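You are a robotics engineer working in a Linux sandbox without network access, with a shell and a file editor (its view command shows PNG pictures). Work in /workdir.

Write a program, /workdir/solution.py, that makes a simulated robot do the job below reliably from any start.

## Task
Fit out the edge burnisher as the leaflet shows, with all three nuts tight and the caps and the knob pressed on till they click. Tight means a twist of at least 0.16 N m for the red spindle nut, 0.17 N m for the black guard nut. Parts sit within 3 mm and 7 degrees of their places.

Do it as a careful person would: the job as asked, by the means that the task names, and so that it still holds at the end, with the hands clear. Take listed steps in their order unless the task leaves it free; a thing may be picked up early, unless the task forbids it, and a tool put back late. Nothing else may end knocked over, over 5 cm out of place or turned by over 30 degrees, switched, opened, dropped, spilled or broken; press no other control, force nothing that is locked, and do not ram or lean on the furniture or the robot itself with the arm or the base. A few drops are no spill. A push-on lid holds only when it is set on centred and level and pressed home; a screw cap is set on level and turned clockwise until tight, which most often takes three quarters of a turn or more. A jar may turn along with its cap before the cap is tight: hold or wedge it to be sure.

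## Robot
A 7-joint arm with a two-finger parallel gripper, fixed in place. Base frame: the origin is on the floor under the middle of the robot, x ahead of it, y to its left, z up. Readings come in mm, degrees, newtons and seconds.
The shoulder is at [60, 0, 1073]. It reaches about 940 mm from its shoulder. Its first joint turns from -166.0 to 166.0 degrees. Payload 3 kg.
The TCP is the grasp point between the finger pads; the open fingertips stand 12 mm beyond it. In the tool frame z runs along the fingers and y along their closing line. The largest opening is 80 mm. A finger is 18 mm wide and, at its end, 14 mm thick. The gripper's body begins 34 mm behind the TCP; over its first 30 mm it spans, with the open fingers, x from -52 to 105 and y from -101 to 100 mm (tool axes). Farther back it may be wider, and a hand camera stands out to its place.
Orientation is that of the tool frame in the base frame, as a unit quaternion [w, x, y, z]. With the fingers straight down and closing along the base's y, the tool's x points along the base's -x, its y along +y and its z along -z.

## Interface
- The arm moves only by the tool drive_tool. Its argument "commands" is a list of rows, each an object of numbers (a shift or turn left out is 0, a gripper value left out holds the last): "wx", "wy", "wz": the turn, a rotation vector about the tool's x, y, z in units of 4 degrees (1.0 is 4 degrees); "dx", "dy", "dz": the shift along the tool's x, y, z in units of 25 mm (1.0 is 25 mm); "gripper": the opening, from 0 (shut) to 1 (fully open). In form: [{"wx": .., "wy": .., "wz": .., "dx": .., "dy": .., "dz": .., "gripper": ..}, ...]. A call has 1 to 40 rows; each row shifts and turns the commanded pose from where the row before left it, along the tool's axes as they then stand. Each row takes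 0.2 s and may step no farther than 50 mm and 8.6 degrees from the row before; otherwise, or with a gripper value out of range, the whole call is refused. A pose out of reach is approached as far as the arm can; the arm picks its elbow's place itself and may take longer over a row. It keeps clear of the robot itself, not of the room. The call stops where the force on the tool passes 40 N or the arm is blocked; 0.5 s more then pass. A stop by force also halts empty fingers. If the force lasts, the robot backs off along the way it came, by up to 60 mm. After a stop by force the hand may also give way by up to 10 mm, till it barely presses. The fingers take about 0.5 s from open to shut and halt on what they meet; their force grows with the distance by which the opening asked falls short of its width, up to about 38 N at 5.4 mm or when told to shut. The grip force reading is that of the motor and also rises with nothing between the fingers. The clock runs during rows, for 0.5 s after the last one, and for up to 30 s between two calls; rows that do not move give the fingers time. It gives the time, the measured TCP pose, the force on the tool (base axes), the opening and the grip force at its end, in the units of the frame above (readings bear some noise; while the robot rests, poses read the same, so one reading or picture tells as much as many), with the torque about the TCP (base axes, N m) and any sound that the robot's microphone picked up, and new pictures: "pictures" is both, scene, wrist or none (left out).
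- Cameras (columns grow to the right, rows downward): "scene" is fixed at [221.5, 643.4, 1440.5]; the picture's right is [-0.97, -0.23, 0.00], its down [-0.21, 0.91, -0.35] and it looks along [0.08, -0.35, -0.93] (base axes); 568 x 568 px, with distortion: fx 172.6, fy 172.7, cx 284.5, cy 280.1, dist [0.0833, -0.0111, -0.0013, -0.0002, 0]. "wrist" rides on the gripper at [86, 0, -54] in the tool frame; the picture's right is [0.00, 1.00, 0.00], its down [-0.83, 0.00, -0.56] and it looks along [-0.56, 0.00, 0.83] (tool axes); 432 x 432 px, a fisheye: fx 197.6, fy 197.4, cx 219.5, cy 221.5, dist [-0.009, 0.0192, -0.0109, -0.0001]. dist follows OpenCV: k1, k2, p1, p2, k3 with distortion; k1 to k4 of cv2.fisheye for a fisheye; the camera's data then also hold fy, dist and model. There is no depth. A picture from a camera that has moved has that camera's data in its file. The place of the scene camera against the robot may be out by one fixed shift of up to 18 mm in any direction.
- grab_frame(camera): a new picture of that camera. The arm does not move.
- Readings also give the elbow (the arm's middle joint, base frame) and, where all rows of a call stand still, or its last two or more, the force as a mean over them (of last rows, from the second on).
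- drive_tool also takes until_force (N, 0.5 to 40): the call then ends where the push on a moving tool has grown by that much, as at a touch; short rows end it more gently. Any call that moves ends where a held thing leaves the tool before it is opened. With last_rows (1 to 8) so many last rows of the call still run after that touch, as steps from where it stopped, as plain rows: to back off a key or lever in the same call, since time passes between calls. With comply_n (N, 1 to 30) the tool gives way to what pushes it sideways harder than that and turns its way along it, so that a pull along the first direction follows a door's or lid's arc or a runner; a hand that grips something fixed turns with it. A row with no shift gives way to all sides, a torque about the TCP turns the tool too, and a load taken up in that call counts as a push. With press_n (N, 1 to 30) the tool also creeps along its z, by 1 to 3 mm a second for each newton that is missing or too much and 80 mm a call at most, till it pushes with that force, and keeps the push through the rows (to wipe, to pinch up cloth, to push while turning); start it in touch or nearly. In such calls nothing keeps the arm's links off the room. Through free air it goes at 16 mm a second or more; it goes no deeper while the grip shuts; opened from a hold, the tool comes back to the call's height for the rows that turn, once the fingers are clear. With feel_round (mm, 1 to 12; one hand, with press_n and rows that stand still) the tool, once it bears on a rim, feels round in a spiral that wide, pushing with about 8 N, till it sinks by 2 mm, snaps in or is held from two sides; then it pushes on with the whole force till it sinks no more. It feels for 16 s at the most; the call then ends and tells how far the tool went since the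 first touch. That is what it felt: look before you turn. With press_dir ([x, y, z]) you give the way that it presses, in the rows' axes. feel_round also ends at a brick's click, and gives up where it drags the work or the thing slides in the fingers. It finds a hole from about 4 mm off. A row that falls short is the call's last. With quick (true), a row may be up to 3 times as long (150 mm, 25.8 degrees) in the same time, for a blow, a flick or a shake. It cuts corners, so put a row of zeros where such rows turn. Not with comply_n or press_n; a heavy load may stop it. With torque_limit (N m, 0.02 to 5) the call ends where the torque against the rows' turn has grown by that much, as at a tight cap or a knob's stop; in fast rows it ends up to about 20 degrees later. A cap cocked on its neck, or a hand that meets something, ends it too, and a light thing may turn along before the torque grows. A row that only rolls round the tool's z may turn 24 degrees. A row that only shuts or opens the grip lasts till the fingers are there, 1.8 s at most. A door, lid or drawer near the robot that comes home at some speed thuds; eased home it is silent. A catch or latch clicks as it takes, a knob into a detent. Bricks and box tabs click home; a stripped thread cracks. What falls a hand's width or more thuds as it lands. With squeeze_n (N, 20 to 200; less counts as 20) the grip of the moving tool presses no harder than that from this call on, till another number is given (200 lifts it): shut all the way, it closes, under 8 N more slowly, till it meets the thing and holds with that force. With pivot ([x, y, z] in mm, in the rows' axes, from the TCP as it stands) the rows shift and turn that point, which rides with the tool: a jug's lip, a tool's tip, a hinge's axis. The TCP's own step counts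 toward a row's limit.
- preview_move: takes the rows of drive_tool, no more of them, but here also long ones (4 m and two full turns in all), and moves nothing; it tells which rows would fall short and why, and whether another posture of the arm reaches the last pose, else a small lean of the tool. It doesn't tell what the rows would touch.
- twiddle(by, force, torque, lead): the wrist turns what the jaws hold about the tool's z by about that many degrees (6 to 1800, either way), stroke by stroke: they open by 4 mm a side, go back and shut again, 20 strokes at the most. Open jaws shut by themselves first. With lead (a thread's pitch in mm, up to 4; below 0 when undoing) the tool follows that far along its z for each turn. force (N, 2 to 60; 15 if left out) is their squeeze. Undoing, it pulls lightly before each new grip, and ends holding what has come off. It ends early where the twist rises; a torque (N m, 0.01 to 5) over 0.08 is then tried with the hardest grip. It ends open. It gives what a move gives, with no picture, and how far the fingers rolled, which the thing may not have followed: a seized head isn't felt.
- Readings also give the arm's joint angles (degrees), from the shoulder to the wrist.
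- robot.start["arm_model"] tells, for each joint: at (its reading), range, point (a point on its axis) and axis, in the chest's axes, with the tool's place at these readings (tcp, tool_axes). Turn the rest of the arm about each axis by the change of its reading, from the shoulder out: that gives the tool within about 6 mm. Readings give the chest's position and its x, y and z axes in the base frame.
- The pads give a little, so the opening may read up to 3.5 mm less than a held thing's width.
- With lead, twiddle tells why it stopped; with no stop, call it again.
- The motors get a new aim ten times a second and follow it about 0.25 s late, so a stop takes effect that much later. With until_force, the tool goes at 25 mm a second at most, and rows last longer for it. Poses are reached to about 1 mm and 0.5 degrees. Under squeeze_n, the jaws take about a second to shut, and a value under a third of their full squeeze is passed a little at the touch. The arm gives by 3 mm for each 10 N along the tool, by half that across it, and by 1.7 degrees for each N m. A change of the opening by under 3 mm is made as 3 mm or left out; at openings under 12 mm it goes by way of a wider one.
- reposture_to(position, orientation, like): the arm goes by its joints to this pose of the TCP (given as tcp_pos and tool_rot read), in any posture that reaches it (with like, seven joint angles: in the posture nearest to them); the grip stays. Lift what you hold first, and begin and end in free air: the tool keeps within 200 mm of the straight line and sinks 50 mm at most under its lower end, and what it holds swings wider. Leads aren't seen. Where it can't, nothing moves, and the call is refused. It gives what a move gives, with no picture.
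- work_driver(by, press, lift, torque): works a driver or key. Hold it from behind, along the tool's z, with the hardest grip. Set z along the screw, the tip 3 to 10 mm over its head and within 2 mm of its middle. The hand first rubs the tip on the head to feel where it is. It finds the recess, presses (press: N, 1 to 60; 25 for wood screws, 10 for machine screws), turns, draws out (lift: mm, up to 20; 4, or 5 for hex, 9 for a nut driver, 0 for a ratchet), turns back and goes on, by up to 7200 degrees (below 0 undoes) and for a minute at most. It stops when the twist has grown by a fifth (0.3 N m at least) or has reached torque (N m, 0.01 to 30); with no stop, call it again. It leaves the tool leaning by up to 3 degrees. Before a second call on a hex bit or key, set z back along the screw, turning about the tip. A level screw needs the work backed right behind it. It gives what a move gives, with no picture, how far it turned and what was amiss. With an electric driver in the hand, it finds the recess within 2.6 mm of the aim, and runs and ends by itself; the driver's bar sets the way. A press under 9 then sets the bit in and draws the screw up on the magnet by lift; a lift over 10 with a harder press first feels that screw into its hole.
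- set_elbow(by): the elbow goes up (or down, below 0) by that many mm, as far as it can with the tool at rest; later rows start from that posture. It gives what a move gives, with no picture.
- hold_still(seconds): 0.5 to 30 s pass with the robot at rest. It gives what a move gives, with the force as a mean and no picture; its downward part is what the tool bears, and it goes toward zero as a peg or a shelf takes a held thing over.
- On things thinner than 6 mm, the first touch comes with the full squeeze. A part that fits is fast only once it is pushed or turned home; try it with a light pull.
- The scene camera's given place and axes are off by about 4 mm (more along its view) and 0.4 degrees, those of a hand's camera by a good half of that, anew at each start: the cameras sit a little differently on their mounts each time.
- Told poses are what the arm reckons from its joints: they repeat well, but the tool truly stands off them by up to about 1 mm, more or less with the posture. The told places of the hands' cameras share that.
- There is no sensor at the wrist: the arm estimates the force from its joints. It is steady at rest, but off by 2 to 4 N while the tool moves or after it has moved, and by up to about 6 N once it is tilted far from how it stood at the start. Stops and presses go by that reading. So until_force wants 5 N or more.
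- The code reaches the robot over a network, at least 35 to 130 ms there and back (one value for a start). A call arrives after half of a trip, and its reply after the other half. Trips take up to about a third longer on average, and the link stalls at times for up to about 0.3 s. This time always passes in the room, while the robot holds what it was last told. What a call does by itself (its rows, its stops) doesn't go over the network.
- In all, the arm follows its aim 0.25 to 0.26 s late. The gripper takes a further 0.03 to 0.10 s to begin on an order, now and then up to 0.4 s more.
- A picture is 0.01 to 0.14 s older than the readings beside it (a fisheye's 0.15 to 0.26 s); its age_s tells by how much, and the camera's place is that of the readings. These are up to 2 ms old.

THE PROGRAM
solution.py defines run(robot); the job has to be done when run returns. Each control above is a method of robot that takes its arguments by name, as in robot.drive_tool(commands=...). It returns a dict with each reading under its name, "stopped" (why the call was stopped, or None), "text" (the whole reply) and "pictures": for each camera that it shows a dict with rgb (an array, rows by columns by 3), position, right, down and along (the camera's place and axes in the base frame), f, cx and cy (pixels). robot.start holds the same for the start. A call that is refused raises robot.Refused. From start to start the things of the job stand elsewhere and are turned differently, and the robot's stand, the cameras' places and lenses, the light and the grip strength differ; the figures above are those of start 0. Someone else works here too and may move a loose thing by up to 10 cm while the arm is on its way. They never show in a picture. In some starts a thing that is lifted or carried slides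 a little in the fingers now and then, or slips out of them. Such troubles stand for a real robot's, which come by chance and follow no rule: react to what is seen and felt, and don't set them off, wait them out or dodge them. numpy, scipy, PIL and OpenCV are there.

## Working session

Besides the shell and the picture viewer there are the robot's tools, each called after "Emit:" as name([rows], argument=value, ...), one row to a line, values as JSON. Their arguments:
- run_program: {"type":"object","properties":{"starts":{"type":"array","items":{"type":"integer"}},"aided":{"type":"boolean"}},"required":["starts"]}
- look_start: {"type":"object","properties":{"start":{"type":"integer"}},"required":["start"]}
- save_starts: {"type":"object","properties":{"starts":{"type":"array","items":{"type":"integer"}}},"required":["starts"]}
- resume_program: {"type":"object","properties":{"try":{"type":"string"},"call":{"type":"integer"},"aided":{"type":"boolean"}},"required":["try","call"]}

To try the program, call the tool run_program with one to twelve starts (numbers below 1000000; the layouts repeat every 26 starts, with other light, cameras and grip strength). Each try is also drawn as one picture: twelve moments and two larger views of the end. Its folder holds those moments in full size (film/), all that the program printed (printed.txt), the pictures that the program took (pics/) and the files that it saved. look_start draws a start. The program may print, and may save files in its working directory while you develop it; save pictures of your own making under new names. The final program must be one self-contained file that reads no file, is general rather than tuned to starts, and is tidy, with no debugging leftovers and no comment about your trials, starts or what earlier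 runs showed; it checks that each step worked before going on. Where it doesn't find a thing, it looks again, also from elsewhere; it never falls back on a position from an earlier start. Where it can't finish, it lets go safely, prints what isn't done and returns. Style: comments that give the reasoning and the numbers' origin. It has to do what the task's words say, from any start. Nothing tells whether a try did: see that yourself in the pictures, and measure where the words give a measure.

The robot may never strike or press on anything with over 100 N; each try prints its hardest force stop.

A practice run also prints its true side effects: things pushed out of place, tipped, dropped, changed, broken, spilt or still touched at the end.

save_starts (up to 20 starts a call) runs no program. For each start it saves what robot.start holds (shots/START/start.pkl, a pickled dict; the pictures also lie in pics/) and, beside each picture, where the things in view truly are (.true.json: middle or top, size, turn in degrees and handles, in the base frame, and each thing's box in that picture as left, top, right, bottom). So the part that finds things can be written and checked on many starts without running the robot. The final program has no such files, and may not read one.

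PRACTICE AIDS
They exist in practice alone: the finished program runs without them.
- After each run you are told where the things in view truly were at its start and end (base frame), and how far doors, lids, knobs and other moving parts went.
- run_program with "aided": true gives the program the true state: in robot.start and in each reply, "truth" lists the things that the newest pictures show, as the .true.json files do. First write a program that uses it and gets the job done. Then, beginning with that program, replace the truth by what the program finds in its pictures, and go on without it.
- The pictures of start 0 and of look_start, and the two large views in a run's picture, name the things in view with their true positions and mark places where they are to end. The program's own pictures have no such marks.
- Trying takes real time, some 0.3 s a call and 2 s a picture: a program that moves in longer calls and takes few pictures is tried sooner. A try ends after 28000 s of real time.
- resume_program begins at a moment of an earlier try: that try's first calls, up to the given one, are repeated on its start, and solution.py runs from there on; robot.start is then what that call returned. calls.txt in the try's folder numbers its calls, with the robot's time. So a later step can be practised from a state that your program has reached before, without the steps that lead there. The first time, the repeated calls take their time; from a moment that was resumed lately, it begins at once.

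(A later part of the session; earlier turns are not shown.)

```bash
cd /workdir && wc -l src/*.py && cat dev/build.sh && cat src/a_geo.py src/b_arm.py
```

```text
   78 src/a_geo.py
  184 src/b_arm.py
  185 src/c_view.py
  209 src/d_parts.py
  116 src/e_find.py
  109 src/f_bench.py
  669 src/g_job.py
   45 src/t_dev.py
 1595 total
cd /workdir; cat src/[a-s]_*.py src/t_dev.py > solution.py; python3 -c "import solution"
import copy
import math
from collections import Counter, namedtuple
from contextlib import suppress
from functools import cached_property

import cv2
import numpy as np
from scipy import ndimage
from scipy.spatial.transform import Rotation

UP = np.array([0.0, 0.0, 1.0])
TABLE = 740.0           # height of the bench top
DECK = 800.0            # height of the burnisher's top face


class Trouble(Exception):
    """A step did not go as planned; the caller may look again and retry."""


class OutOfReach(Trouble):
    """The arm fell short of a pose."""


# ---------------------------------------------------------------- geometry

def rotz(deg):
    c, s = math.cos(math.radians(deg)), math.sin(math.radians(deg))
    return np.array([[c, -s, 0], [s, c, 0], [0, 0, 1]])


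def roty(deg):
    c, s = math.cos(math.radians(deg)), math.sin(math.radians(deg))
    return np.array([[c, 0, s], [0, 1, 0], [-s, 0, c]])


def heading(deg):
    return rotz(deg)[:, 0]


def bearing(v):
    return math.degrees(math.atan2(v[1], v[0]))


def wrap(deg, middle=0.0):
    return (deg - middle + 180) % 360 - 180 + middle


def unit(v):
    return v / (np.linalg.norm(v, axis=-1, keepdims=True) + 1e-9)


def dot(a, b):
    return (a * b).sum(-1)


def flat(v):
    return math.hypot(v[0], v[1])


def at_height(p, z):
    return np.array([p[0], p[1], z], float)


def hand_axes(yaw, lean=0.0):
    """Fingers down and closing level, the camera looking toward `yaw`.
    A positive lean lifts the camera and points the fingers to its side."""
    return rotz(yaw) @ np.diag([-1.0, 1.0, -1.0]) @ roty(lean)


def yaw_and_lean(axes):
    yaw = bearing(axes[:, 1]) - 90
    return yaw, math.degrees(math.atan2(-axes[:, 2] @ heading(yaw), -axes[2, 2]))


def fingertip(lean):
    """How far the lowest corner of a finger hangs under the TCP."""
    return 12 * math.cos(math.radians(lean)) + 9.5 * abs(math.sin(math.radians(lean)))


# ---------------------------------------------------------------- the arm

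class Arm:
    """Drives the tool to poses. Rows are relative to the commanded pose, so that is tracked here."""

    def __init__(self, robot):
        self.robot = robot
        self.reply = robot.start
        self.shoulder = np.array(robot.start["chest position"]) + robot.start["arm_model"]["point"][0]
        self.opening = 80.0
        self.sounds = []
        self.adopt()

    def measured(self):
        w, x, y, z = self.reply["tool_rot"]
        return np.array(self.reply["tcp_pos"], float), Rotation.from_quat([x, y, z, w]).as_matrix()

    def adopt(self):
        self.p, self.axes = self.measured()

    @property
    def width(self):
        return self.reply["gripper_width"]

    def note(self, reply):
        self.reply = reply
        self.sounds += [line for line in reply["text"].split("\n") if line.startswith("heard")]
        return reply

    def posture(self, p, axes):
        """For tool poses reached with the elbow up: wrist centre, forearm direction, joint angles, and
        the room left to the arm's limits (about mm or degrees, negative when out of reach).
        The link lengths and the elbow's offsets (as angles) are those of arm_model."""
        upper, fore = 326.6, 392.8
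        # The wrist centre lies on a circle round the tool's axis; the last joint's angle says where.
        roll = np.radians(np.arange(-224.0, 135, 4))
        x, y, z = (axes[..., None, :, i] for i in range(3))
        link = y * np.sin(roll)[:, None] - x * np.cos(roll)[:, None]
        wrist = p[..., None, :] - 207 * z - 88 * link - self.shoulder
        span = np.linalg.norm(wrist, axis=-1)
        out = unit(wrist)
        dip = np.arccos(np.clip((span ** 2 + fore ** 2 - upper ** 2) / (2 * span * fore), -1, 1)) + 0.212
        forearm = out * np.cos(dip)[..., None] - unit(UP - out * out[..., 2:]) * np.sin(dip)[..., None]
        slope, side, hinge = np.arccos(out[..., 2]), unit(np.cross(UP, out)), np.cross(link, z)
        lift = slope - np.arccos(np.clip((span ** 2 + upper ** 2 - fore ** 2) / (2 * span * upper), -1, 1)) - 0.255
        q = np.degrees(np.stack([np.arctan2(out[..., 1], out[..., 0]), lift, 0 * lift, slope + dip - lift,
                                 np.arctan2(dot(np.cross(side, hinge), forearm), dot(side, hinge)),
                                 np.arctan2(dot(forearm, link), dot(forearm, z)), roll + 0 * lift], -1))
        # With the forearm nearly in line with the tool, the wrist flips unless it is level.
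        room = np.min([717 - span, 171 - q[..., 3], q[..., 5] + 23, 170 - q[..., 5], 158 - abs(q[..., 6] + 45),
                       np.maximum(q[..., 5] - 8, 40 - abs(q[..., 4]))], 0)
        # The wrist's hinge has to stand square to the forearm; of the two ways, take the unflipped one.
        best = np.argmax(0.1 * dot(hinge, side) - abs(dot(hinge, forearm)), -1)[..., None, None]
        wrist, forearm, q, room = (np.take_along_axis(a, best, -2)[..., 0, :] for a in (wrist, forearm, q, room[..., None]))
        return wrist + self.shoulder, forearm, q, room[..., 0]

    def reposture(self, p, axes):
        """Goes by the joints to the elbow-up posture of a pose."""
        x, y, z, w = map(float, Rotation.from_matrix(axes).as_quat())
        try:
            self.note(self.robot.reposture_to(position=p.tolist(), orientation=[w, x, y, z], like=self.posture(p, axes)[2].tolist()))
            self.p, self.axes = p, axes
        except self.robot.Refused:
            self.note(self.robot.set_elbow(by=200))

    def straighten(self):
        """Rows let the upper arm twist away bit by bit until poses fall out of reach; this undoes it.
        The tool dips on the way, by under a millimetre for each degree, so it rises first."""
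        twist = abs(self.reply["joint angles"][2])
        if twist > 20:
            self.go(self.p + 0.7 * twist * UP)
            self.reposture(self.p, self.axes)

    def untangle(self):
        """After falling short: up and in as far as it can, and then by the joints to an easy posture."""
        turn, radius = self.polar(self.p, self.axes)[:2]
        with suppress(OutOfReach):
            self.go(at_height(self.p + (np.clip(radius, 450, 600) - radius) * heading(turn), max(self.p[2] + 100, 1050)))
        self.reposture(*self.from_polar(turn, 520, 1080, 45, 0))

    def rows(self, poses, step=45.0, turn=8.0):
        """Rows through the poses in straight legs, each with the pose that it leads to."""
        p, axes, out = self.p, self.axes, []
        for goal, goal_axes in poses:
            spin = Rotation.from_matrix(axes.T @ goal_axes).as_rotvec(degrees=True)
            n = max(1, math.ceil(np.linalg.norm(goal - p) / step), math.ceil(np.linalg.norm(spin) / turn))
            shift = (goal - p) / n
            for _ in range(n):
                numbers = [*(axes.T @ shift / 25), *(spin / n / 4)]
                p, axes = p + shift, axes @ Rotation.from_rotvec(spin / n, degrees=True).as_matrix()
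                out.append((dict(zip(("dx", "dy", "dz", "wx", "wy", "wz"), map(float, numbers))), p, axes))
        return out

    def follow(self, poses, step=45.0, opening=None, rest=False, turn=8.0, **options):
        """Moves through free air; anything that ends the move early is trouble."""
        rows = self.rows(poses + poses[-1:] * rest, step, turn)
        if opening is not None and opening != self.opening:
            rows[0][0]["gripper"] = opening / 80
            self.opening = opening
        for i in range(0, len(rows), 40):
            reply = self.note(self.robot.drive_tool(commands=[r[0] for r in rows[i:i + 40]], **options))
            if reply["stopped"] or "out of reach" in reply["text"]:
                self.adopt()
                raise Trouble(reply["stopped"].split(";")[0]) if reply["stopped"] else OutOfReach("a pose is out of reach")
            self.p, self.axes = rows[i:i + 40][-1][1:]
        if rest:    # The tool rests within a millimetre of its aim, so the reading slowly cures any error in the tracking.
            p, axes = self.measured()
            self.p = self.p + 0.3 * (p - self.p)
            self.axes = self.axes @ Rotation.from_rotvec(0.3 * Rotation.from_matrix(self.axes.T @ axes).as_rotvec()).as_matrix()

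    def go(self, p, axes=None, **options):
        self.follow([(np.array(p, float), self.axes if axes is None else axes)], **options)

    def settle(self, p, axes, point):
        """Brings a point of the tool to within a quarter of a millimetre of where the pose puts it.
        The joints stick by up to a millimetre, so each correction comes with a small hop."""
        self.go(p, axes, step=15, rest=True)
        for _ in range(6):
            at, now = self.measured()
            miss, twist = p + axes @ point - at - now @ point, Rotation.from_matrix(axes @ now.T).as_rotvec()
            if flat(miss) < 0.25 and np.linalg.norm(twist) < math.radians(0.35):
                break
            turn = Rotation.from_rotvec(0.7 * twist).as_matrix()
            goal = self.p + 0.8 * at_height(miss, 0) + self.axes @ point - turn @ self.axes @ point
            self.follow([(self.p + 2 * UP, self.axes), (goal, turn @ self.axes)], rest=True)

    def touch(self, shift, force=7.0, step=2.0):
        """Moves slowly by `shift` unless it meets something; tells whether it did."""
        start, way, rows = self.p, unit(shift), self.rows([(self.p + shift, self.axes)], step)
        for i in range(0, len(rows), 40):
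            reply = self.note(self.robot.drive_tool(commands=[r[0] for r in rows[i:i + 40]], until_force=force))
            if reply["stopped"]:
                self.p = start + way * ((self.measured()[0] - start) @ way)
                return True
        self.p = start + shift
        return False

    def press(self, force, seconds=2.0, **options):
        """Pushes straight down."""
        self.note(self.robot.drive_tool(commands=[{}] * round(seconds / 0.2), press_n=force,
                                        press_dir=(-self.axes[2]).tolist(), **options))
        self.adopt()

    def wind(self, p, axes, torque):
        """Turns slowly toward a pose; tells whether the twist against it grew by `torque`."""
        rows = self.rows([(p, axes)], turn=2)
        reply = self.note(self.robot.drive_tool(commands=[r[0] for r in rows], torque_limit=torque))
        self.p, self.axes = self.measured() if reply["stopped"] else (p, axes)
        return "torque" in (reply["stopped"] or "")

    def jaws(self, opening):
        self.opening = opening
        self.note(self.robot.drive_tool(commands=[{"gripper": opening / 80}, {}, {}]))

    def pinch(self, width, squeeze):
        """Shuts on something about `width` wide, in the smallest steps that the fingers make, so as not to strike it."""
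        steps = [{"gripper": max(width + more, 0) / 80} for more in (6, 3, 0, -3) if 12 < width + more < self.opening]
        self.opening = 0
        self.note(self.robot.drive_tool(commands=steps + [{"gripper": 0}, {}, {}], squeeze_n=squeeze))

    def polar(self, p, axes):
        """Bearing and distance from the shoulder, height, yaw against that bearing (unwrapped
        as the last joint has it) and lean."""
        yaw, lean = yaw_and_lean(axes)
        turn, roll = bearing(p - self.shoulder), self.posture(p, axes)[2][6]
        return np.array([turn, flat(p - self.shoulder), p[2], wrap(yaw - turn, -roll), lean])

    def from_polar(self, turn, radius, z, yaw, lean):
        return at_height(self.shoulder + radius * heading(turn), z), hand_axes(turn + yaw, lean)

    def arc(self, stops):
        """Poses between polar stops: these keep off the robot's own column and the wrist's end stop."""
        poses = []
        for a, b in zip(stops, stops[1:]):
            d = b - a
            length = math.hypot(math.radians(d[0]) * max(a[1], b[1]), d[1], d[2])
            n = max(1, math.ceil(length / 44), math.ceil(math.hypot(d[0] + d[3], d[4]) / 7.9))
            poses += [self.from_polar(*(a + d * (i + 1) / n)) for i in range(n)]
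        return poses

    def picture(self):
        return View(self.robot.grab_frame(camera="wrist")["pictures"]["wrist"], self.width)
```

```bash
cd /workdir && cat src/c_view.py src/d_parts.py
```

```text
# ---------------------------------------------------------------- pictures

class View:
    """One picture from the wrist camera, taken with the fingers `width` apart."""

    def __init__(self, shot, width):
        self.rgb, self.width = shot["rgb"], width
        u, _, vt = np.linalg.svd(np.array([shot["right"], shot["down"], shot["along"]], float).T)
        self.told = np.array(shot["position"], float), u @ vt
        self.p, self.axes = self.told
        self.f = np.array([shot["f"], shot["fy"]])
        self.centre = np.array([shot["cx"], shot["cy"]])
        self.k = np.array(shot["dist"], float)

    def remount(self, mount):
        """Applies the camera's shift (mm) and turn (degrees) on its mount, in its own axes."""
        p, axes = self.told
        self.p = p + axes @ mount[:3]
        self.axes = axes @ Rotation.from_rotvec(mount[3:], degrees=True).as_matrix()
        return self

    def seen_from(self, origin, axes):
        """The same picture, with its camera given in another frame."""
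        view = copy.copy(self)
        view.p, view.axes = (self.p - origin) @ axes, axes.T @ self.axes
        return view

    def project(self, points):
        q = (points - self.p) @ self.axes
        r = np.hypot(q[..., 0], q[..., 1]) + 1e-9
        t = np.arctan2(r, q[..., 2])
        t2, k = t * t, self.k
        return q[..., :2] * (t * (1 + t2 * (k[0] + t2 * (k[1] + t2 * (k[2] + t2 * k[3])))) / r)[..., None] * self.f + self.centre

    def on_level(self, pixels, z):
        """Where the rays through these pixels meet the level z."""
        matrix = np.array([[self.f[0], 0, self.centre[0]], [0, self.f[1], self.centre[1]], [0, 0, 1]])
        xy = cv2.fisheye.undistortPoints(np.asarray(pixels, float).reshape(-1, 1, 2), matrix, self.k)[:, 0]
        rays = np.c_[xy, np.ones(len(xy))] @ self.axes.T
        return self.p + rays * ((z - self.p[2]) / np.minimum(rays[:, 2], -1e-3))[:, None]

    def clear(self, pixels):
        """Which pixels show the room: inside the lens's circle, and off the fingers and the hand's body."""
        u, v = pixels[..., 0] - self.centre[0], pixels[..., 1] - self.centre[1]
        between = (abs(u) < 0.82 * self.width - 3) & (v < 112)
        return (np.hypot(u, v + 5) < 204) & ((v < 36) | between)

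    def sample(self, image, pixels, how=cv2.INTER_LINEAR):
        grid = pixels.reshape(-1, pixels.shape[-2], 2).astype(np.float32)
        return cv2.remap(image, grid, None, how).reshape(pixels.shape[:-1] + image.shape[2:])

    @cached_property
    def tones(self):
        """The picture on a scale that weighs dark and bright edges more alike."""
        return np.sqrt(cv2.GaussianBlur(self.rgb.astype(np.float32), (0, 0), 0.6) + 4)

    @cached_property
    def gradients(self):
        return [cv2.Sobel(self.tones, -1, 1 - i, i, scale=1 / 8) for i in (0, 1)]

    @cached_property
    def colours(self):
        """Per pixel, against the bench's wood: log of red/green, of blue/green, and of brightness.
        The wood is the commonest warm colour in sight, so this takes out the camera's cast, and its
        brightness is taken locally, which takes out soft shadows."""
        logs = np.log(cv2.GaussianBlur(self.rgb.astype(np.float32), (0, 0), 0.7) + 6)
        tint, bright = logs[..., [0, 2]] - logs[..., [1]], logs[..., 1]
        room = self.clear(np.dstack(np.indices(bright.shape)[::-1]))
        hand = np.median(tint[-50:-25, 170:270], (0, 1))        # the hand's body is a neutral grey
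        seen = tint[room]
        wood = hand + [0.095, -0.14]                            # and the wood is this much warmer
        for radius in (0.12, 0.06):
            near = np.linalg.norm(seen - wood, axis=1) < radius
            wood = np.median(seen[near], 0) if near.sum() > 500 else wood
        tint = tint - wood
        weight = (room & (np.linalg.norm(tint, axis=2) < 0.07)).astype(np.float32) + 1e-4
        local = cv2.GaussianBlur(bright * weight, (0, 0), 9) / cv2.GaussianBlur(weight, (0, 0), 9)
        return np.dstack([tint, bright - local]).astype(np.float32)

    @cached_property
    def foreign(self):
        """From 0 on wood to 1 on anything else. The grain strays by about 0.04 in tint."""
        return np.clip(np.linalg.norm(self.colours / np.float32([0.1, 0.11, 0.6]), axis=2) * 1.4 - 0.8, 0, 1)

    def trace(self, points, tangents):
        """The pixels of an outline, and the directions along and across it."""
        pixels = self.project(points)
        along = unit(self.project(points + 0.3 * tangents) - pixels)
        return pixels, along, along[..., ::-1] * [1, -1]

    def edges(self, points, tangents, reach):
        """For points of an outline: the strongest edge within `reach` pixels across it,
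        the direction across, and a weight that is zero where there is no edge."""
        pixels, along, across = self.trace(points, tangents)
        steps = np.arange(-reach - 1, reach + 1.01, 0.5)
        line = pixels[:, None] + steps[:, None] * across[:, None]
        profile = sum(self.sample(self.tones, line + s * along[:, None], cv2.INTER_CUBIC) for s in (-1, 0, 1)) / 3
        slope = np.linalg.norm(profile[:, 2:] - profile[:, :-2], axis=2)
        n, i = np.arange(len(points)), np.argmax(slope[:, 1:-1], 1) + 1
        a, b, c = slope[n, i - 1], slope[n, i], slope[n, i + 1]
        offset = steps[i + 1] + 0.25 * (a - c) / np.minimum(a - 2 * b + c, -1e-6)
        good = (b >= a) & (b >= c) & (b > 0.2) & self.clear(pixels)
        return pixels + across * np.where(good, offset, 0)[:, None], across, np.where(good, np.minimum(b, 1.5) / 1.5, 0)


# ---------------------------------------------------------------- fitting outlines to pictures
# An outline is an array of points with their tangents, n x 6.

def circle(x, y, z, radius, n=24):
    c, s = np.cos(np.arange(n) * 2 * np.pi / n), np.sin(np.arange(n) * 2 * np.pi / n)
    return np.c_[x + radius * c, y + radius * s, z + 0 * c, -s, c, 0 * c]


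def line(a, b, n):
    a, b = np.array(a, float), np.array(b, float)
    return np.c_[a + (np.arange(n)[:, None] + 0.5) / n * (b - a), np.tile(unit(b - a), (n, 1))]


def flanks(eye, x, y, low, high, radius, n=8):
    """The two sides of an upright cylinder as seen from `eye`."""
    gap = eye - [x, y, 0]
    spread = math.degrees(math.acos(min(1.0, radius / (flat(gap) + 1e-6))))
    feet = [[x, y, 0] + radius * heading(bearing(gap) + s * spread) for s in (1, -1)]
    return np.vstack([line(at_height(f, low), at_height(f, high), n) for f in feet])


def turned(pose):
    """The axes of a pose (x, y, z, yaw, tilt about the base's x, tilt about its y)."""
    tilt = Rotation.from_rotvec(pose[..., [4, 5, 3]] * [1, 1, 0], degrees=True)
    return (tilt * Rotation.from_rotvec(pose[..., 3:4] * UP, degrees=True)).as_matrix()


def contrast(views, outline, usual, poses):
    """For poses that lie close to a usual one: how much contrast the outline runs along."""
    axes, score = turned(poses).transpose(0, 2, 1), np.zeros(len(poses))
    for view in views:
        shape = outline((view.p - usual[:3]) @ turned(usual))
        shape = shape[view.clear(view.project(shape[:, :3] @ turned(usual).T + usual[:3]))]
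        if len(shape):
            pixels, _, across = view.trace(shape[:, :3] @ axes + poses[:, None, :3], shape[:, 3:] @ axes)
            slope = sum(view.sample(g, pixels) * across[..., [i]] for i, g in enumerate(view.gradients))
            score += np.sqrt(np.linalg.norm(slope, axis=-1)).sum(1)
    return score


def fit(views, outline, pose, leeway, reaches=(1.5, 1.5), mount=None):
    """Moves a thing's outline onto the edges in the views. `outline(eye)` gives it in the thing's own
    frame, `leeway` how far each number of the pose is expected to be off (0 holds it). With `mount`,
    the camera's mount is fitted too. Returns the pose (and mount), and the share of the outline
    that found an edge within 0.7 pixels, a weak edge counting for less."""
    start = np.r_[pose, [] if mount is None else mount].astype(float)
    leeway = np.r_[leeway, [] if mount is None else [8, 8, 8, 1, 1, 1]].astype(float)
    loose, x, share = np.flatnonzero(leeway), start.copy(), 0.0

    def misses(x, found):
        axes, out = turned(x), []
        for view, (points, edge, across, _) in zip(views, found):
            if mount is not None:
                view.remount(x[6:])
            out.append(dot(view.project(points @ axes.T + x[:3]) - edge, across))
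        return np.concatenate(out)

    for reach in reaches:
        axes, found, in_sight = turned(x), [], 0
        for view in views:
            if mount is not None:
                view.remount(x[6:])
            shape = outline((view.p - x[:3]) @ axes)
            points = shape[:, :3] @ axes.T + x[:3]
            found.append((shape[:, :3], *view.edges(points, shape[:, 3:] @ axes.T, reach)))
            in_sight += view.clear(view.project(points)).sum()
        strength = np.concatenate([f[3] for f in found])
        miss = misses(x, found)
        slopes = np.stack([(misses(x + 0.02 * np.eye(len(x))[i], found) - miss) / 0.02 for i in loose], 1)
        step = np.zeros(len(loose))
        for scale in np.geomspace(reach, reach / 5, 6):
            # Cauchy weights shed the edges of other things. A point counts as good to half a pixel.
            weight = 4 * strength / (1 + ((miss + slopes @ step) / scale) ** 2)
            step = np.linalg.solve(slopes.T * weight @ slopes + np.diag(leeway[loose] ** -2.0),
                                   (start - x)[loose] / leeway[loose] ** 2 - slopes.T * weight @ miss)
        x[loose] += step
        share = strength[abs(misses(x, found)) < 0.7].sum() / max(in_sight, 20)
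    return x, share


# ---------------------------------------------------------------- the things
# A shape is a few upright solids, each x, y, half length, half width, radius, bottom, top.
# The sizes were measured in close-up pictures from several sides.

def tier(radius, low, high, x=0.0, y=0.0):
    return [x, y, 0, 0, radius, low, high]


def box(x0, x1, y0, y1, low, high):
    return [(x0 + x1) / 2, (y0 + y1) / 2, (x1 - x0) / 2, (y1 - y0) / 2, 0, low, high]


def gaps(points, solids):
    """How far points lie beside, below and above each solid."""
    x, y, a, b, radius, low, high = solids.T
    dx, dy, z = abs(points[..., :1] - x) - a, abs(points[..., 1:2] - y) - b, points[..., 2:]
    return np.hypot(np.maximum(dx, 0), np.maximum(dy, 0)) + np.minimum(np.maximum(dx, dy), 0) - radius, low - z, z - high


# A way to hold a part: where the TCP goes in its frame, how high the fingertips stay above its foot,
# the directions that the camera may look in, and the width between the pads.
Grip = namedtuple("Grip", "x y tips yaws width")


class Kind:
    """What the parts of one kind share. `colour` is on the scale of View.colours."""

    def __init__(self, name, solids, holes=(), colour=None, grips=(), squeeze=200):
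        self.name, self.solids, self.holes = name, np.array(solids, float), holes
        self.colour, self.grips, self.squeeze = colour, grips, squeeze
        self.height = self.solids[:, 6].max()
        self.radius = max(math.hypot(abs(x) + a, abs(y) + b) + r for x, y, a, b, r, _, _ in solids)
        self.round = not self.solids[:, :4].any()
        self.upright = self

    def hides(self, points, eye):
        """Which points the shape hides from `eye`."""
        rays = points[:, None] + unit(eye - points)[:, None] * np.arange(1, 2 * max(self.radius, self.height), 1.5)[:, None]
        return (np.max(gaps(rays, self.solids), 0) < -0.1).any((1, 2))

    def outline(self, eye):
        shape = [circle(*hole, 24 if hole[3] > 6 else 12) for hole in self.holes]
        for x, y, a, b, radius, low, high in self.solids:
            if radius:
                n = 24 if radius > 6 else 12
                shape += [circle(x, y, low, radius, n), circle(x, y, high, radius, n),
                          flanks(eye, x, y, low, high, radius, math.ceil((high - low) / 5))]
                continue
            corners = [np.array([x + i * a, y + j * b, 0]) for i, j in ((1, 1), (-1, 1), (-1, -1), (1, -1))]
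            for c, d in zip(corners, corners[1:] + corners[:1]):
                shape += [line(c + z * UP, d + z * UP, math.ceil(flat(d - c) / 7)) for z in (low, high)]
                shape += [line(c + low * UP, c + high * UP, math.ceil((high - low) / 7))]
        shape = np.vstack(shape)
        joints = (np.max(gaps(shape[:, :3], self.solids), 0) < 0.1).sum(1) > 1
        return shape[~self.hides(shape[:, :3], eye) & ~joints]

    @cached_property
    def core(self):
        """Points well inside the shape, whose picture shows its colour from any side."""
        points = np.random.default_rng(0).uniform([-self.radius] * 2 + [0], [self.radius] * 2 + [self.height], (4000, 3))
        return points[np.max(gaps(points, self.solids), 0).min(1) < -1][:80]


class Fallen(Kind):
    """A part, turned by `yaw` and then tipped over by `tilt`. Its frame is level, with the part's top toward y."""

    def __init__(self, part, tilt, yaw=0):
        self.axes = Rotation.from_euler("zx", [yaw, -tilt], degrees=True).as_matrix()
        corners = np.array([[[x + i * (a + r), y + j * (b + r), z] for i in (-1, 1) for j in (-1, 1) for z in (low, high)]
                            for x, y, a, b, r, low, high in part.solids]) @ self.axes.T
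        middle = self.axes[:, 2] * part.core[:, 2].mean()
        self.foot = -at_height(middle, corners[..., 2].min())
        solids = [box(*np.c_[c.min(0), c.max(0)].ravel()) for c in corners + self.foot]
        # It is held about where it is held when upright, and after the hand's `turn` it reaches a `depth` under
        # the TCP. One that stands on its head is first laid on its side. The turn may fall short by a third of
        # the angle at which the part would topple. The grip by its ends only serves to get it away from a wall.
        grip = part.grips[0]
        self.spare = math.degrees(math.atan2(part.solids[0, 3:5].sum(), part.height / 2)) / 3
        if tilt == 180:
            self.turn, self.depth, grips = 90, part.radius, [grip._replace(tips=max(1.5, part.height - 14))]
        else:
            self.turn, self.depth = tilt, min(grip.tips + 12, part.height - 3)
            across, ends = (self.axes[:, 2] * z + self.foot for z in (self.depth, part.height / 2))
            tips = max(1.5, across[2] - 14)
            grips = [Grip(0, across[1], tips, (90, 270), grip.width), Grip(0, ends[1], tips, (0, 180), part.height)]
        super().__init__(part.name, solids, (), part.colour, [g for g in grips if g.width < 60], part.squeeze)
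        self.upright, self.round, self.core = part, tilt == 180, part.core @ self.axes.T + self.foot

    def outline(self, eye):
        shape = self.upright.outline((eye - self.foot) @ self.axes)
        return np.c_[shape[:, :3] @ self.axes.T + self.foot, shape[:, 3:] @ self.axes.T]


def turned_part(name, tiers, bores, tips, colour, **more):
    """Tiers are radius, bottom and top; bores are the radii of the holes in its foot and in its top."""
    width = 2 * max(radius for radius, _, high in tiers if high > tips)
    holes = [(0, 0, z, radius) for z, radius in zip((0, tiers[-1][2]), bores) if radius]
    return Kind(name, [tier(*t) for t in tiers], holes, colour, [Grip(0, 0, tips, range(0, 360, 10), width)], **more)


# Tall parts are held high, so that the fingers stay above whatever they go into.
COLLAR = turned_part("drive collar", [(17.8, 0, 9.6)], (5, 5), 1.5, (-0.12, 0.18, 0.25))
FELT = turned_part("felt wheel", [(27.9, 0, 15.8)], (4.9, 4.9), 2, (-0.09, 0.12, 0.6))
SPACER = turned_part("spacer", [(11.6, 0, 9.6)], (5, 5), 1.5, (0.12, -0.57, 0.0))
DARK = turned_part("dark wheel", [(26.5, 0, 22)], (5.1, 5.1), 2, (0.22, 0.0, -0.5))
PALE = turned_part("pale wheel", [(22.8, 0, 21.7)], (4.9, 4.9), 2, (0.11, -0.2, 0.2))
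FLANGE = turned_part("top flange", [(15.9, 0, 8.8)], (5.4, 5.4), 1.5, (-0.1, 0.18, -0.55))
RED_NUT = turned_part("spindle nut", [(8, 0, 4.5), (14.5, 4.5, 15.2)], (4, 3.7), 3, (0.97, 0.07, -0.6))
NUT = turned_part("guard nut", [(7, 0, 5), (11.9, 5, 15)], (3, 2.6), 3, (-0.1, 0.18, -0.55))
AXLE = turned_part("guide axle", [(3, 0, 19), (9, 19, 27), (3.5, 27, 66)], (), 38, (-0.09, 0.14, -0.05))
SPOOL = turned_part("guide spool", [(12.8, 0, 31.8)], (3.7, 3.7), 14, (-0.09, 0.11, 0.4))
CAP = turned_part("axle cap", [(7.8, 0, 9.5), (5.2, 9.5, 13.2)], (3.5, 0), 2.5, (-0.3, 0.86, -0.45))
KNOB = turned_part("speed knob", [(13, 0, 17.2)], (3.2, 0), 3.5, (-0.13, 0.2, 0.05))
SOCKET = turned_part("wax socket", [(13.8, 0, 36)], (0, 11), 22, (0.22, -0.76, -0.45))
WAX = turned_part("wax stick", [(10.2, 0, 51.6)], (), 34.5, (0.26, -0.82, 0.0), squeeze=20)

# These two are fitted in their first grip; the others only serve to bring them within better reach.
PAN = Kind("dust pan", [box(-35.2, 35.2, -26.5, 52, 0, 3), box(-35.2, -32, -26.5, 52, 0, 30),
                        box(32, 35.2, -26.5, 52, 0, 30), box(-35.2, 35.2, 48.8, 52, 0, 30),
                        box(-35.2, 35.2, -26.5, -23.3, 0, 30), box(-40, 40, -29.5, -26.5, 0, 34), box(-11.6, 11.6, -50.7, -29.5, 9, 27)],
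           colour=(-0.11, 0.17, 0.15),
           grips=[Grip(0, -44, 12, (90, 270), 23.3), Grip(0, -37, 12, (0, 180), 27.5), Grip(0, 50.4, 14, (0, 180), 3.2),
                  Grip(33.6, 12, 14, (90, 270), 3.2), Grip(-33.6, 12, 14, (90, 270), 3.2)])
GUARD = Kind("guard", [box(-85, 85, -15, 15, 0, 3.3), box(-27, 27, -2.5, 1.5, 3, 92),
                       box(-27, -24, -15, -2.5, 3, 92), box(24, 27, -15, -2.5, 3, 92)],
             [(-68, 0, 3.3, 3.4), (68, 0, 3.3, 3.4)], (0.11, -1.3, 0.05),
             [Grip(0, -6, 68, (90, 270), 54)] + [Grip(x, -0.5, 80, (0, 180), 4) for x in (0, 9, -9)])
BLOCK = Kind("block", [box(-45, 45, -20, 20, 0, 26)], [(-27, 0, 26, 4.4), (27, 0, 26, 4.4)], (0.04, -0.14, 0.25))

# How a dropped part can come to rest: on its side, or on its head if that looks any different.
# Stepped parts also lie aslant on two of their edges, at the angle that these give.
FALLS = {kind: [Fallen(kind, 90)] for kind in (COLLAR, FELT, SPACER, DARK, PALE, FLANGE, SPOOL, WAX)}
FALLS |= {kind: [Fallen(kind, 90), Fallen(kind, 180)] for kind in (CAP, KNOB, SOCKET)}
FALLS |= {kind: [Fallen(kind, tilt) for tilt in (slant, 90, 180)] for kind, slant in ((RED_NUT, 35), (NUT, 45))}
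FALLS |= {AXLE: [Fallen(AXLE, 98)], GUARD: [Fallen(GUARD, 98), Fallen(GUARD, 90, 180)]}

# The leaflet leans back by 30 degrees from its foot, here as a flight of steps.
LEAFLET = Kind("leaflet", [box(-215, 215, 0.577 * (z - 20), 200, 0, z) for z in range(20, 300, 20)])

# In the burnisher's frame the origin is the middle of its top; x runs to the right and y to the back.
SPINDLE, RECESS, SHAFT = (0, 2.5), (-124, -1), (124, -1)
STUDS, AXLE_HOLES = [(68, 52.4), (-68, 52.4)], [(75, -45), (-75, -45)]


class Housing(Kind):
    def outline(self, eye):
        """Only the crisp edges: the rim of the top, its three holes and the spindle."""
        return np.vstack([line([-147, y, 0], [147, y, 0], 40) for y in (71, -71)]
                         + [line([x, -68, 0], [x, 68, 0], 20) for x in (150, -150)]
                         + [circle(*hole, 0, 3.3, 12) for hole in AXLE_HOLES]
                         + [circle(*RECESS, 0, 14), flanks(eye, *SPINDLE, 8, 84, 4.9, 12)])


BURNISHER = Housing("burnisher", [box(-150, 150, -71, 71, -60, 0), box(-172, 172, -14, 14, -60, -50),     # with lugs
                                  box(75, 97, 71, 112, -60, -25),                                         # the lead
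                                  tier(5, 0, 108, *SPINDLE), tier(3, 0, 11, *SHAFT)]
                    + [tier(3, 0, 18, *stud) for stud in STUDS])


class Thing:
    """Something of a kind at a pose: x, y, z of its foot, yaw, and two tilts."""

    def __init__(self, kind, p, yaw=0.0):
        self.kind, self.pose = kind, np.array([*p, yaw, 0, 0], float)

    @property
    def p(self):
        return self.pose[:3]

    @property
    def yaw(self):
        return self.pose[3]

    def world(self, points):
        return np.asarray(points, float) @ turned(self.pose).T + self.p

    def local(self, points):
        return (points - self.p) @ turned(self.pose)

    def overlaps(self, other):
        return np.max(gaps(self.local(other.world(other.kind.core)), self.kind.solids), 0).min() < 0

    def refit(self, views, span, leeway=(1, 1, 0, 1, 0, 0)):
        """Slides it by up to `span` onto its edges in the views; returns the share of them that was found."""
        pixel = np.linalg.norm(views[0].p - self.p) / views[0].f[0]
        for reach, step in ((span, 1.5 * pixel), (pixel, pixel / 2)) if span else ():
            shifts = step * np.arange(-round(reach / step), round(reach / step) + 1)
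            yaws = [0] if self.kind.round else np.degrees(shifts / self.kind.radius)
            poses = self.pose + np.stack(np.meshgrid(shifts, shifts, 0, yaws, 0, 0), -1).reshape(-1, 6)
            self.pose = poses[np.argmax(contrast(views, self.kind.outline, self.pose, poses))]
        self.pose, share = fit(views, self.kind.outline, self.pose, np.multiply(leeway, [1, 1, 1, not self.kind.round, 1, 1]))
        return share

    def stray(self, view, shifts):
        """The shift that fits a picture best, if that is half as good again as staying put; else zero."""
        shifts = np.vstack([np.zeros(3), shifts])
        scores = contrast([view], self.kind.outline, self.pose, self.pose + np.pad(shifts, ((0, 0), (0, 3))))
        return shifts[np.argmax(scores)] * (scores.max() > 1.5 * scores[0])

    def colour(self, views):
        return np.median([np.median(v.sample(v.colours, v.project(self.world(self.kind.core))), 0) for v in views], 0)

    def off_colour(self, views):
        """How far its colour is from its kind's; up to 1 is usual. Strong tints vary more, as does brightness."""
        usual = np.array(self.kind.colour)
        spread = 0.07 + 0.22 * math.hypot(*usual[:2])
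        return np.linalg.norm((self.colour(views) - usual) / [spread, spread, 0.5])
```

```bash
cd /workdir && cat src/e_find.py src/f_bench.py
```

```text
# ---------------------------------------------------------------- finding things on the bench

def find_burnisher(view):
    """A first idea of its pose from the largest green patch, or None."""
    red, blue = view.colours[..., 0], view.colours[..., 1]
    green = (red < -0.2) & (red + 0.8 * blue < -0.12) & view.clear(np.dstack(np.indices(red.shape)[::-1]))
    labels, count = ndimage.label(ndimage.binary_opening(green, np.ones((5, 5))))
    if not count:
        return None
    patch = np.argwhere(labels == 1 + np.argmax(np.bincount(labels.ravel())[1:]))[:, ::-1]
    centre, (a, b), yaw = cv2.minAreaRect(view.on_level(patch, DECK - 5)[:, :2].astype(np.float32))
    if not 220 < max(a, b) < 400:
        return None
    yaw = yaw if a > b else yaw - 90
    return Thing(BURNISHER, at_height(centre, DECK), yaw if heading(yaw + 90)[:2] @ centre > 0 else yaw + 180)


class Survey:
    """Maps the bench from several views: a spot is taken only if hardly any view sees wood through it."""

    STEP = 2.0

    def __init__(self, views, burnisher):
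        self.views, self.burnisher = views, burnisher
        self.grid = np.stack(np.meshgrid(np.arange(-700, 700, self.STEP), np.arange(-300, 400, self.STEP), 0), -1)[:, :, 0]
        self.low = self.taken(TABLE + 6)
        labels, _ = ndimage.label(~self.low)
        wood = np.argwhere(labels == 1 + np.argmax(np.bincount(labels.ravel())[1:]))[:, ::-1]
        self.top = cv2.fillConvexPoly(np.zeros(labels.shape, np.uint8), cv2.convexHull(wood.astype(np.int32)), 1) > 0
        self.open = ndimage.binary_erosion(self.top, iterations=2) & (gaps(self.grid, BURNISHER.solids)[0].min(-1) > 4)

    def taken(self, z):
        points, votes = self.burnisher.world(self.grid + (z - DECK) * UP), []
        for view in self.views:
            pixels = view.project(points)
            steep = np.linalg.norm(points - view.p, axis=2) < 1.8 * (view.p[2] - z)
            votes.append(np.where(view.clear(pixels) & steep, view.sample(view.foreign, pixels), 2))
        votes = np.sort(votes, 0)
        return np.take_along_axis(votes, (votes < 2).sum(0, keepdims=True) // 4, 0)[0] > 0.5

    def patches(self):
        labels, count = ndimage.label(ndimage.binary_opening(ndimage.binary_fill_holes(self.low & self.open), iterations=2))
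        return [self.grid[labels == i + 1] for i in range(count)]

    def strays(self, things):
        """The patches, from a cap's size to a guard's, that the things do not account for."""
        rest = self.low & self.open
        for thing in things:
            rest[rest] = gaps(thing.local(self.burnisher.world(self.grid[rest])), thing.kind.solids)[0].min(1) > 3
        labels, count = ndimage.label(ndimage.binary_opening(ndimage.binary_fill_holes(rest)))
        patches = [self.grid[labels == i + 1] for i in range(count)]
        return [patch for patch in patches if 80 < len(patch) * self.STEP ** 2 < 15000]

    def leaflet(self):
        """Its foot is the straight front edge of the large patch behind the burnisher."""
        patch = max(self.patches(), key=lambda points: (points[:, 1] > 100).sum())
        xs = np.unique(patch[:, 0])
        front = np.array([[x, patch[patch[:, 0] == x, 1].min(), 0] for x in xs])
        tries = [(abs((front - p) @ heading(yaw + 90)) < 4, yaw) for p in front[::10] for yaw in range(-40, 41)]
        on_line, yaw = max(tries, key=lambda t: t[0].sum())
        if on_line.sum() * self.STEP < 150:
            return None
        foot = (front[on_line][0] + front[on_line][-1]) / 2 - 4 * heading(yaw + 90)
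        return Thing(LEAFLET, self.burnisher.world(foot + (TABLE - DECK) * UP), self.burnisher.yaw + yaw)

    def standing(self, kind, point, yaw=0.0):
        return Thing(kind, self.burnisher.world(point + (TABLE - DECK) * UP), self.burnisher.yaw + yaw)

    def guesses(self, kinds):
        """Things that might stand on the patches. Round ones stand where a patch is widest; white and
        steel sides can pass for wood, so the levels of an axle's collar and a spool's top count too."""
        for z, group in ((6, [k for k in kinds if k.round]), (23, {AXLE} & kinds), (31, {SPOOL} & kinds)):
            solid = ndimage.binary_fill_holes(self.taken(TABLE + z) & self.open)
            depth = ndimage.gaussian_filter(ndimage.distance_transform_edt(solid), 1) * self.STEP
            labels, _ = ndimage.label(solid)
            small = np.bincount(labels.ravel())[labels] * self.STEP ** 2 < 15000
            peaks = (depth > ndimage.maximum_filter(depth, 11) - 0.3) & (depth > 2.5) & small
            labels, count = ndimage.label(peaks)
            for spot in ndimage.center_of_mass(peaks, labels, range(1, count + 1)):
                i, j = np.round(spot).astype(int)
                yield from (self.standing(k, self.grid[i, j]) for k in group if abs(k.radius - depth[i, j] - 1.5) < 4 + 0.2 * k.radius)
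        for patch in self.patches():
            if 1500 < len(patch) * self.STEP ** 2 < 15000:
                for kind in (k for k in kinds if not k.round):
                    yield from (self.standing(kind, point, yaw) for point, yaw in self.footings(kind, patch))

    def close_guesses(self, kinds, known):
        """Things that touch make one patch, so these are tried all over the patches and round their rims,
        wherever there is room for them. An axle may also hang by its collar on the block."""
        near = ndimage.binary_dilation(self.low, iterations=3) & self.top
        for kind in kinds:
            for point in self.grid[::3, ::3][near[::3, ::3]]:
                guesses = [self.standing(kind, point + z * UP) for z in ((0, 7) if kind is AXLE else (0,))]
                yield from [g for g in guesses if not any(t.overlaps(g) for t in known if flat(t.p - g.p) < t.kind.radius + 30)][:1]

    def fallen_guesses(self, kinds, known):
        """Parts that might lie, or stand on their heads, on the patches that are left."""
        for patch in self.strays(known):
            for kind in (fallen for part in kinds for fallen in FALLS.get(part, ())):
                footings = [(patch.mean(0), 0)] if kind.round else self.footings(kind, patch, 6)
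                yield from (self.standing(kind, point, yaw) for point, yaw in footings)

    def spots(self):
        """Places on the bench top, well away from its edges."""
        inner = ndimage.distance_transform_edt(np.pad(self.top, 1))[1:-1, 1:-1] * self.STEP > 70
        return self.burnisher.world(self.grid[::10, ::10][inner[::10, ::10]] + (TABLE - DECK) * UP)

    def footings(self, kind, patch, sectors=2):
        """For each sector of directions, the pose in which the kind's footprint covers a patch best."""
        patch, best = patch[::3 if len(patch) > 300 else 1], []
        for yaws in np.split(np.arange(0, 360, 4), sectors):
            tries = [(patch.mean(0) + shift * heading(yaw + 90), yaw) for yaw in yaws for shift in range(-16, 17, 4)]
            best.append(max(tries, key=lambda t: (gaps((patch - t[0]) @ rotz(t[1]), kind.solids)[0].min(1) < 1).sum()))
        return best


# ---------------------------------------------------------------- what is where, and where the hand fits

def skin(x0, x1, y0, y1, z0, z1, step):
    """Points on the faces of a box."""
    ticks = [np.linspace(a, b, math.ceil((b - a) / step) + 1) for a, b in ((x0, x1), (y0, y1), (z0, z1))]
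    points = np.stack(np.meshgrid(*ticks), -1).reshape(-1, 3)
    return points[((points == [x0, y0, z0]) | (points == [x1, y1, z1])).any(1)]


# The hand in the tool's frame, measured in the scene camera's pictures.
PALM = np.vstack([skin(-20, 20, -102, 102, -75, -34, 8), skin(-45, 45, -102, 102, -165, -75, 15),
                  skin(-53, -20, -17, 17, -75, -45, 8),                                           # the plug
                  skin(20, 70, -10, 10, -90, -69, 10), skin(70, 109, -14, 14, -90, -49, 9)])      # the camera
FINGER = np.vstack([skin(-9.5, 9.5, 0, 14.5, -7, 12, 5), skin(-9.5, 9.5, 0, 26, -34, -7, 7)])
# The forearm and wrist as balls of one radius: across along the wrist's hinge, and back from its centre.
BALL, FOREARM = 56.0, np.array([[across, back] for across in (-74, -37, 0, 37, 74) for back in (0, 60, 120, 180)])

Pose = namedtuple("Pose", "score p axes")          # of the tool; a score under zero rules it out


class Bench:
    """What is known to stand where."""

    def __init__(self, arm):
        self.arm, self.fixed, self.loose, self.spots = arm, [], [], None
        self.refuted = []       # guesses that a close look did not bear out

    @property
    def things(self):
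        return self.fixed + self.loose

    def views_of(self, thing, views):
        """The four nearest views that have a free sight of it."""
        middle = thing.world([0, 0, thing.kind.height / 2])
        views = sorted((v for v in views if v.clear(v.project(middle))), key=lambda v: np.linalg.norm(v.p - middle))
        return [v for v in views[:8] if not any(t.kind.hides(t.local(middle[None]), t.local(v.p))[0]
                                                for t in self.fixed if t.kind.height > 50)][:4]

    def identify(self, survey, wanted):
        """Fits each guess to the views and keeps the best ones that do not overlap, as many of each kind as wanted.
        Things that are still where they were come first. Returns the others, which may have fallen."""
        def rated(guesses, tolerance=2.5):
            for guess in guesses:
                views = self.views_of(guess, survey.views)
                if views and guess.off_colour(views) < tolerance:
                    share = guess.refit(views, 4 if guess.kind.round else 8)
                    yield share - 0.15 * max(0, guess.off_colour(views) - 0.8), guess

        def keep(found, least=0.2):
            def rank(score, thing):
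                return 0.2 * sum(t.kind is thing.kind and flat(t.p - thing.p) < 8 for t in self.refuted) - score

            for score, thing in sorted(found, key=lambda f: rank(*f)):
                if score > least and left[thing.kind.upright] and not any(other.overlaps(thing) for other in self.loose):
                    left[thing.kind.upright] -= 1
                    self.loose.append(thing)

        known, left, self.loose = self.loose, Counter([*wanted, BLOCK]), []
        keep(rated(known or survey.guesses(set(left))), 0.3)
        count, kinds = len(self.loose), set(+left)
        keep([*rated(survey.guesses(kinds)), *rated(survey.fallen_guesses(kinds, self.things)),
              *rated(survey.close_guesses([kind for kind in kinds if kind.round], self.things), 1.2)])
        return self.loose[count:]

    def refute(self, thing):
        self.loose.remove(thing)
        self.refuted.append(thing)

    def clearance(self, p, axes, opening, things, load=None):
        """For tool poses: how far the hand, the wrist and a load (points in the tool's frame) stay from
        the things. Heights are known better than places, so they count double."""
        finger = FINGER + [0, opening / 2, 0]
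        hand = np.vstack([PALM, finger, finger * [1, -1, 1]] + ([] if load is None else [load]))
        wrist, forearm, _, _ = self.arm.posture(p, axes)
        hinge = unit(np.cross(p - wrist, axes[..., 2]))
        points = np.concatenate([p[:, None] + np.vstack([hand, -185 * UP, -245 * UP]) @ axes.transpose(0, 2, 1),
                                 wrist[:, None] + FOREARM @ np.stack([hinge, -forearm], 1)], 1)
        radii = np.where(np.arange(points.shape[1]) < len(hand), 0, BALL)
        least = np.where((points[..., 2] - radii).min(1) < TABLE + 1, -1.0, 50.0)
        for thing in things:
            i, j = np.nonzero(points[..., 2] - radii < thing.p[2] + thing.kind.height + 25)
            near = np.hypot(*(points[i, j, :2] - thing.p[:2]).T) < thing.kind.radius + radii[j] + 50
            if near.any():
                i, j = i[near], j[near]
                beside, _, above = gaps(thing.local(points[i, j]), thing.kind.solids)
                gap = np.where(radii[j, None], np.hypot(beside.clip(0), above.clip(0)) - BALL, np.maximum(beside, 2 * above))
                np.minimum.at(least, i, gap.min(1))
        return least

    def poses(self, way, grip, lean, things):
        """For each direction of a grip, the tool's pose at the last of the part's poses `way`, rated by
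        the worst of them: 3 mm of clearance are needed and 14 are plenty, and likewise some spare reach."""
        scores = []
        for part in way:
            p = np.tile(part.world([grip.x, grip.y, grip.tips + fingertip(lean)]), (len(grip.yaws), 1))
            axes = np.array([hand_axes(part.yaw + yaw, lean) for yaw in grip.yaws])
            room = np.min([self.arm.posture(q, axes)[3] for q in (p, p * [1, 1, 0] + 960 * UP)], 0)
            clear, ok = np.zeros(len(p)), room > 2
            if ok.any():
                clear[ok] = self.clearance(p[ok], axes[ok], opening_for(grip), things)
                clear[ok] *= self.clearance(p[ok], axes[ok], opening_for(grip), [part]) > 2
            scores.append(np.where(clear > 3, np.minimum(clear, 14) + 0.15 * np.minimum(room, 30), -1))
        return [Pose(*pose) for pose in zip(np.min(scores, 0), p, axes)]


def opening_for(grip):
    return min(80.0, grip.width + 12)
```

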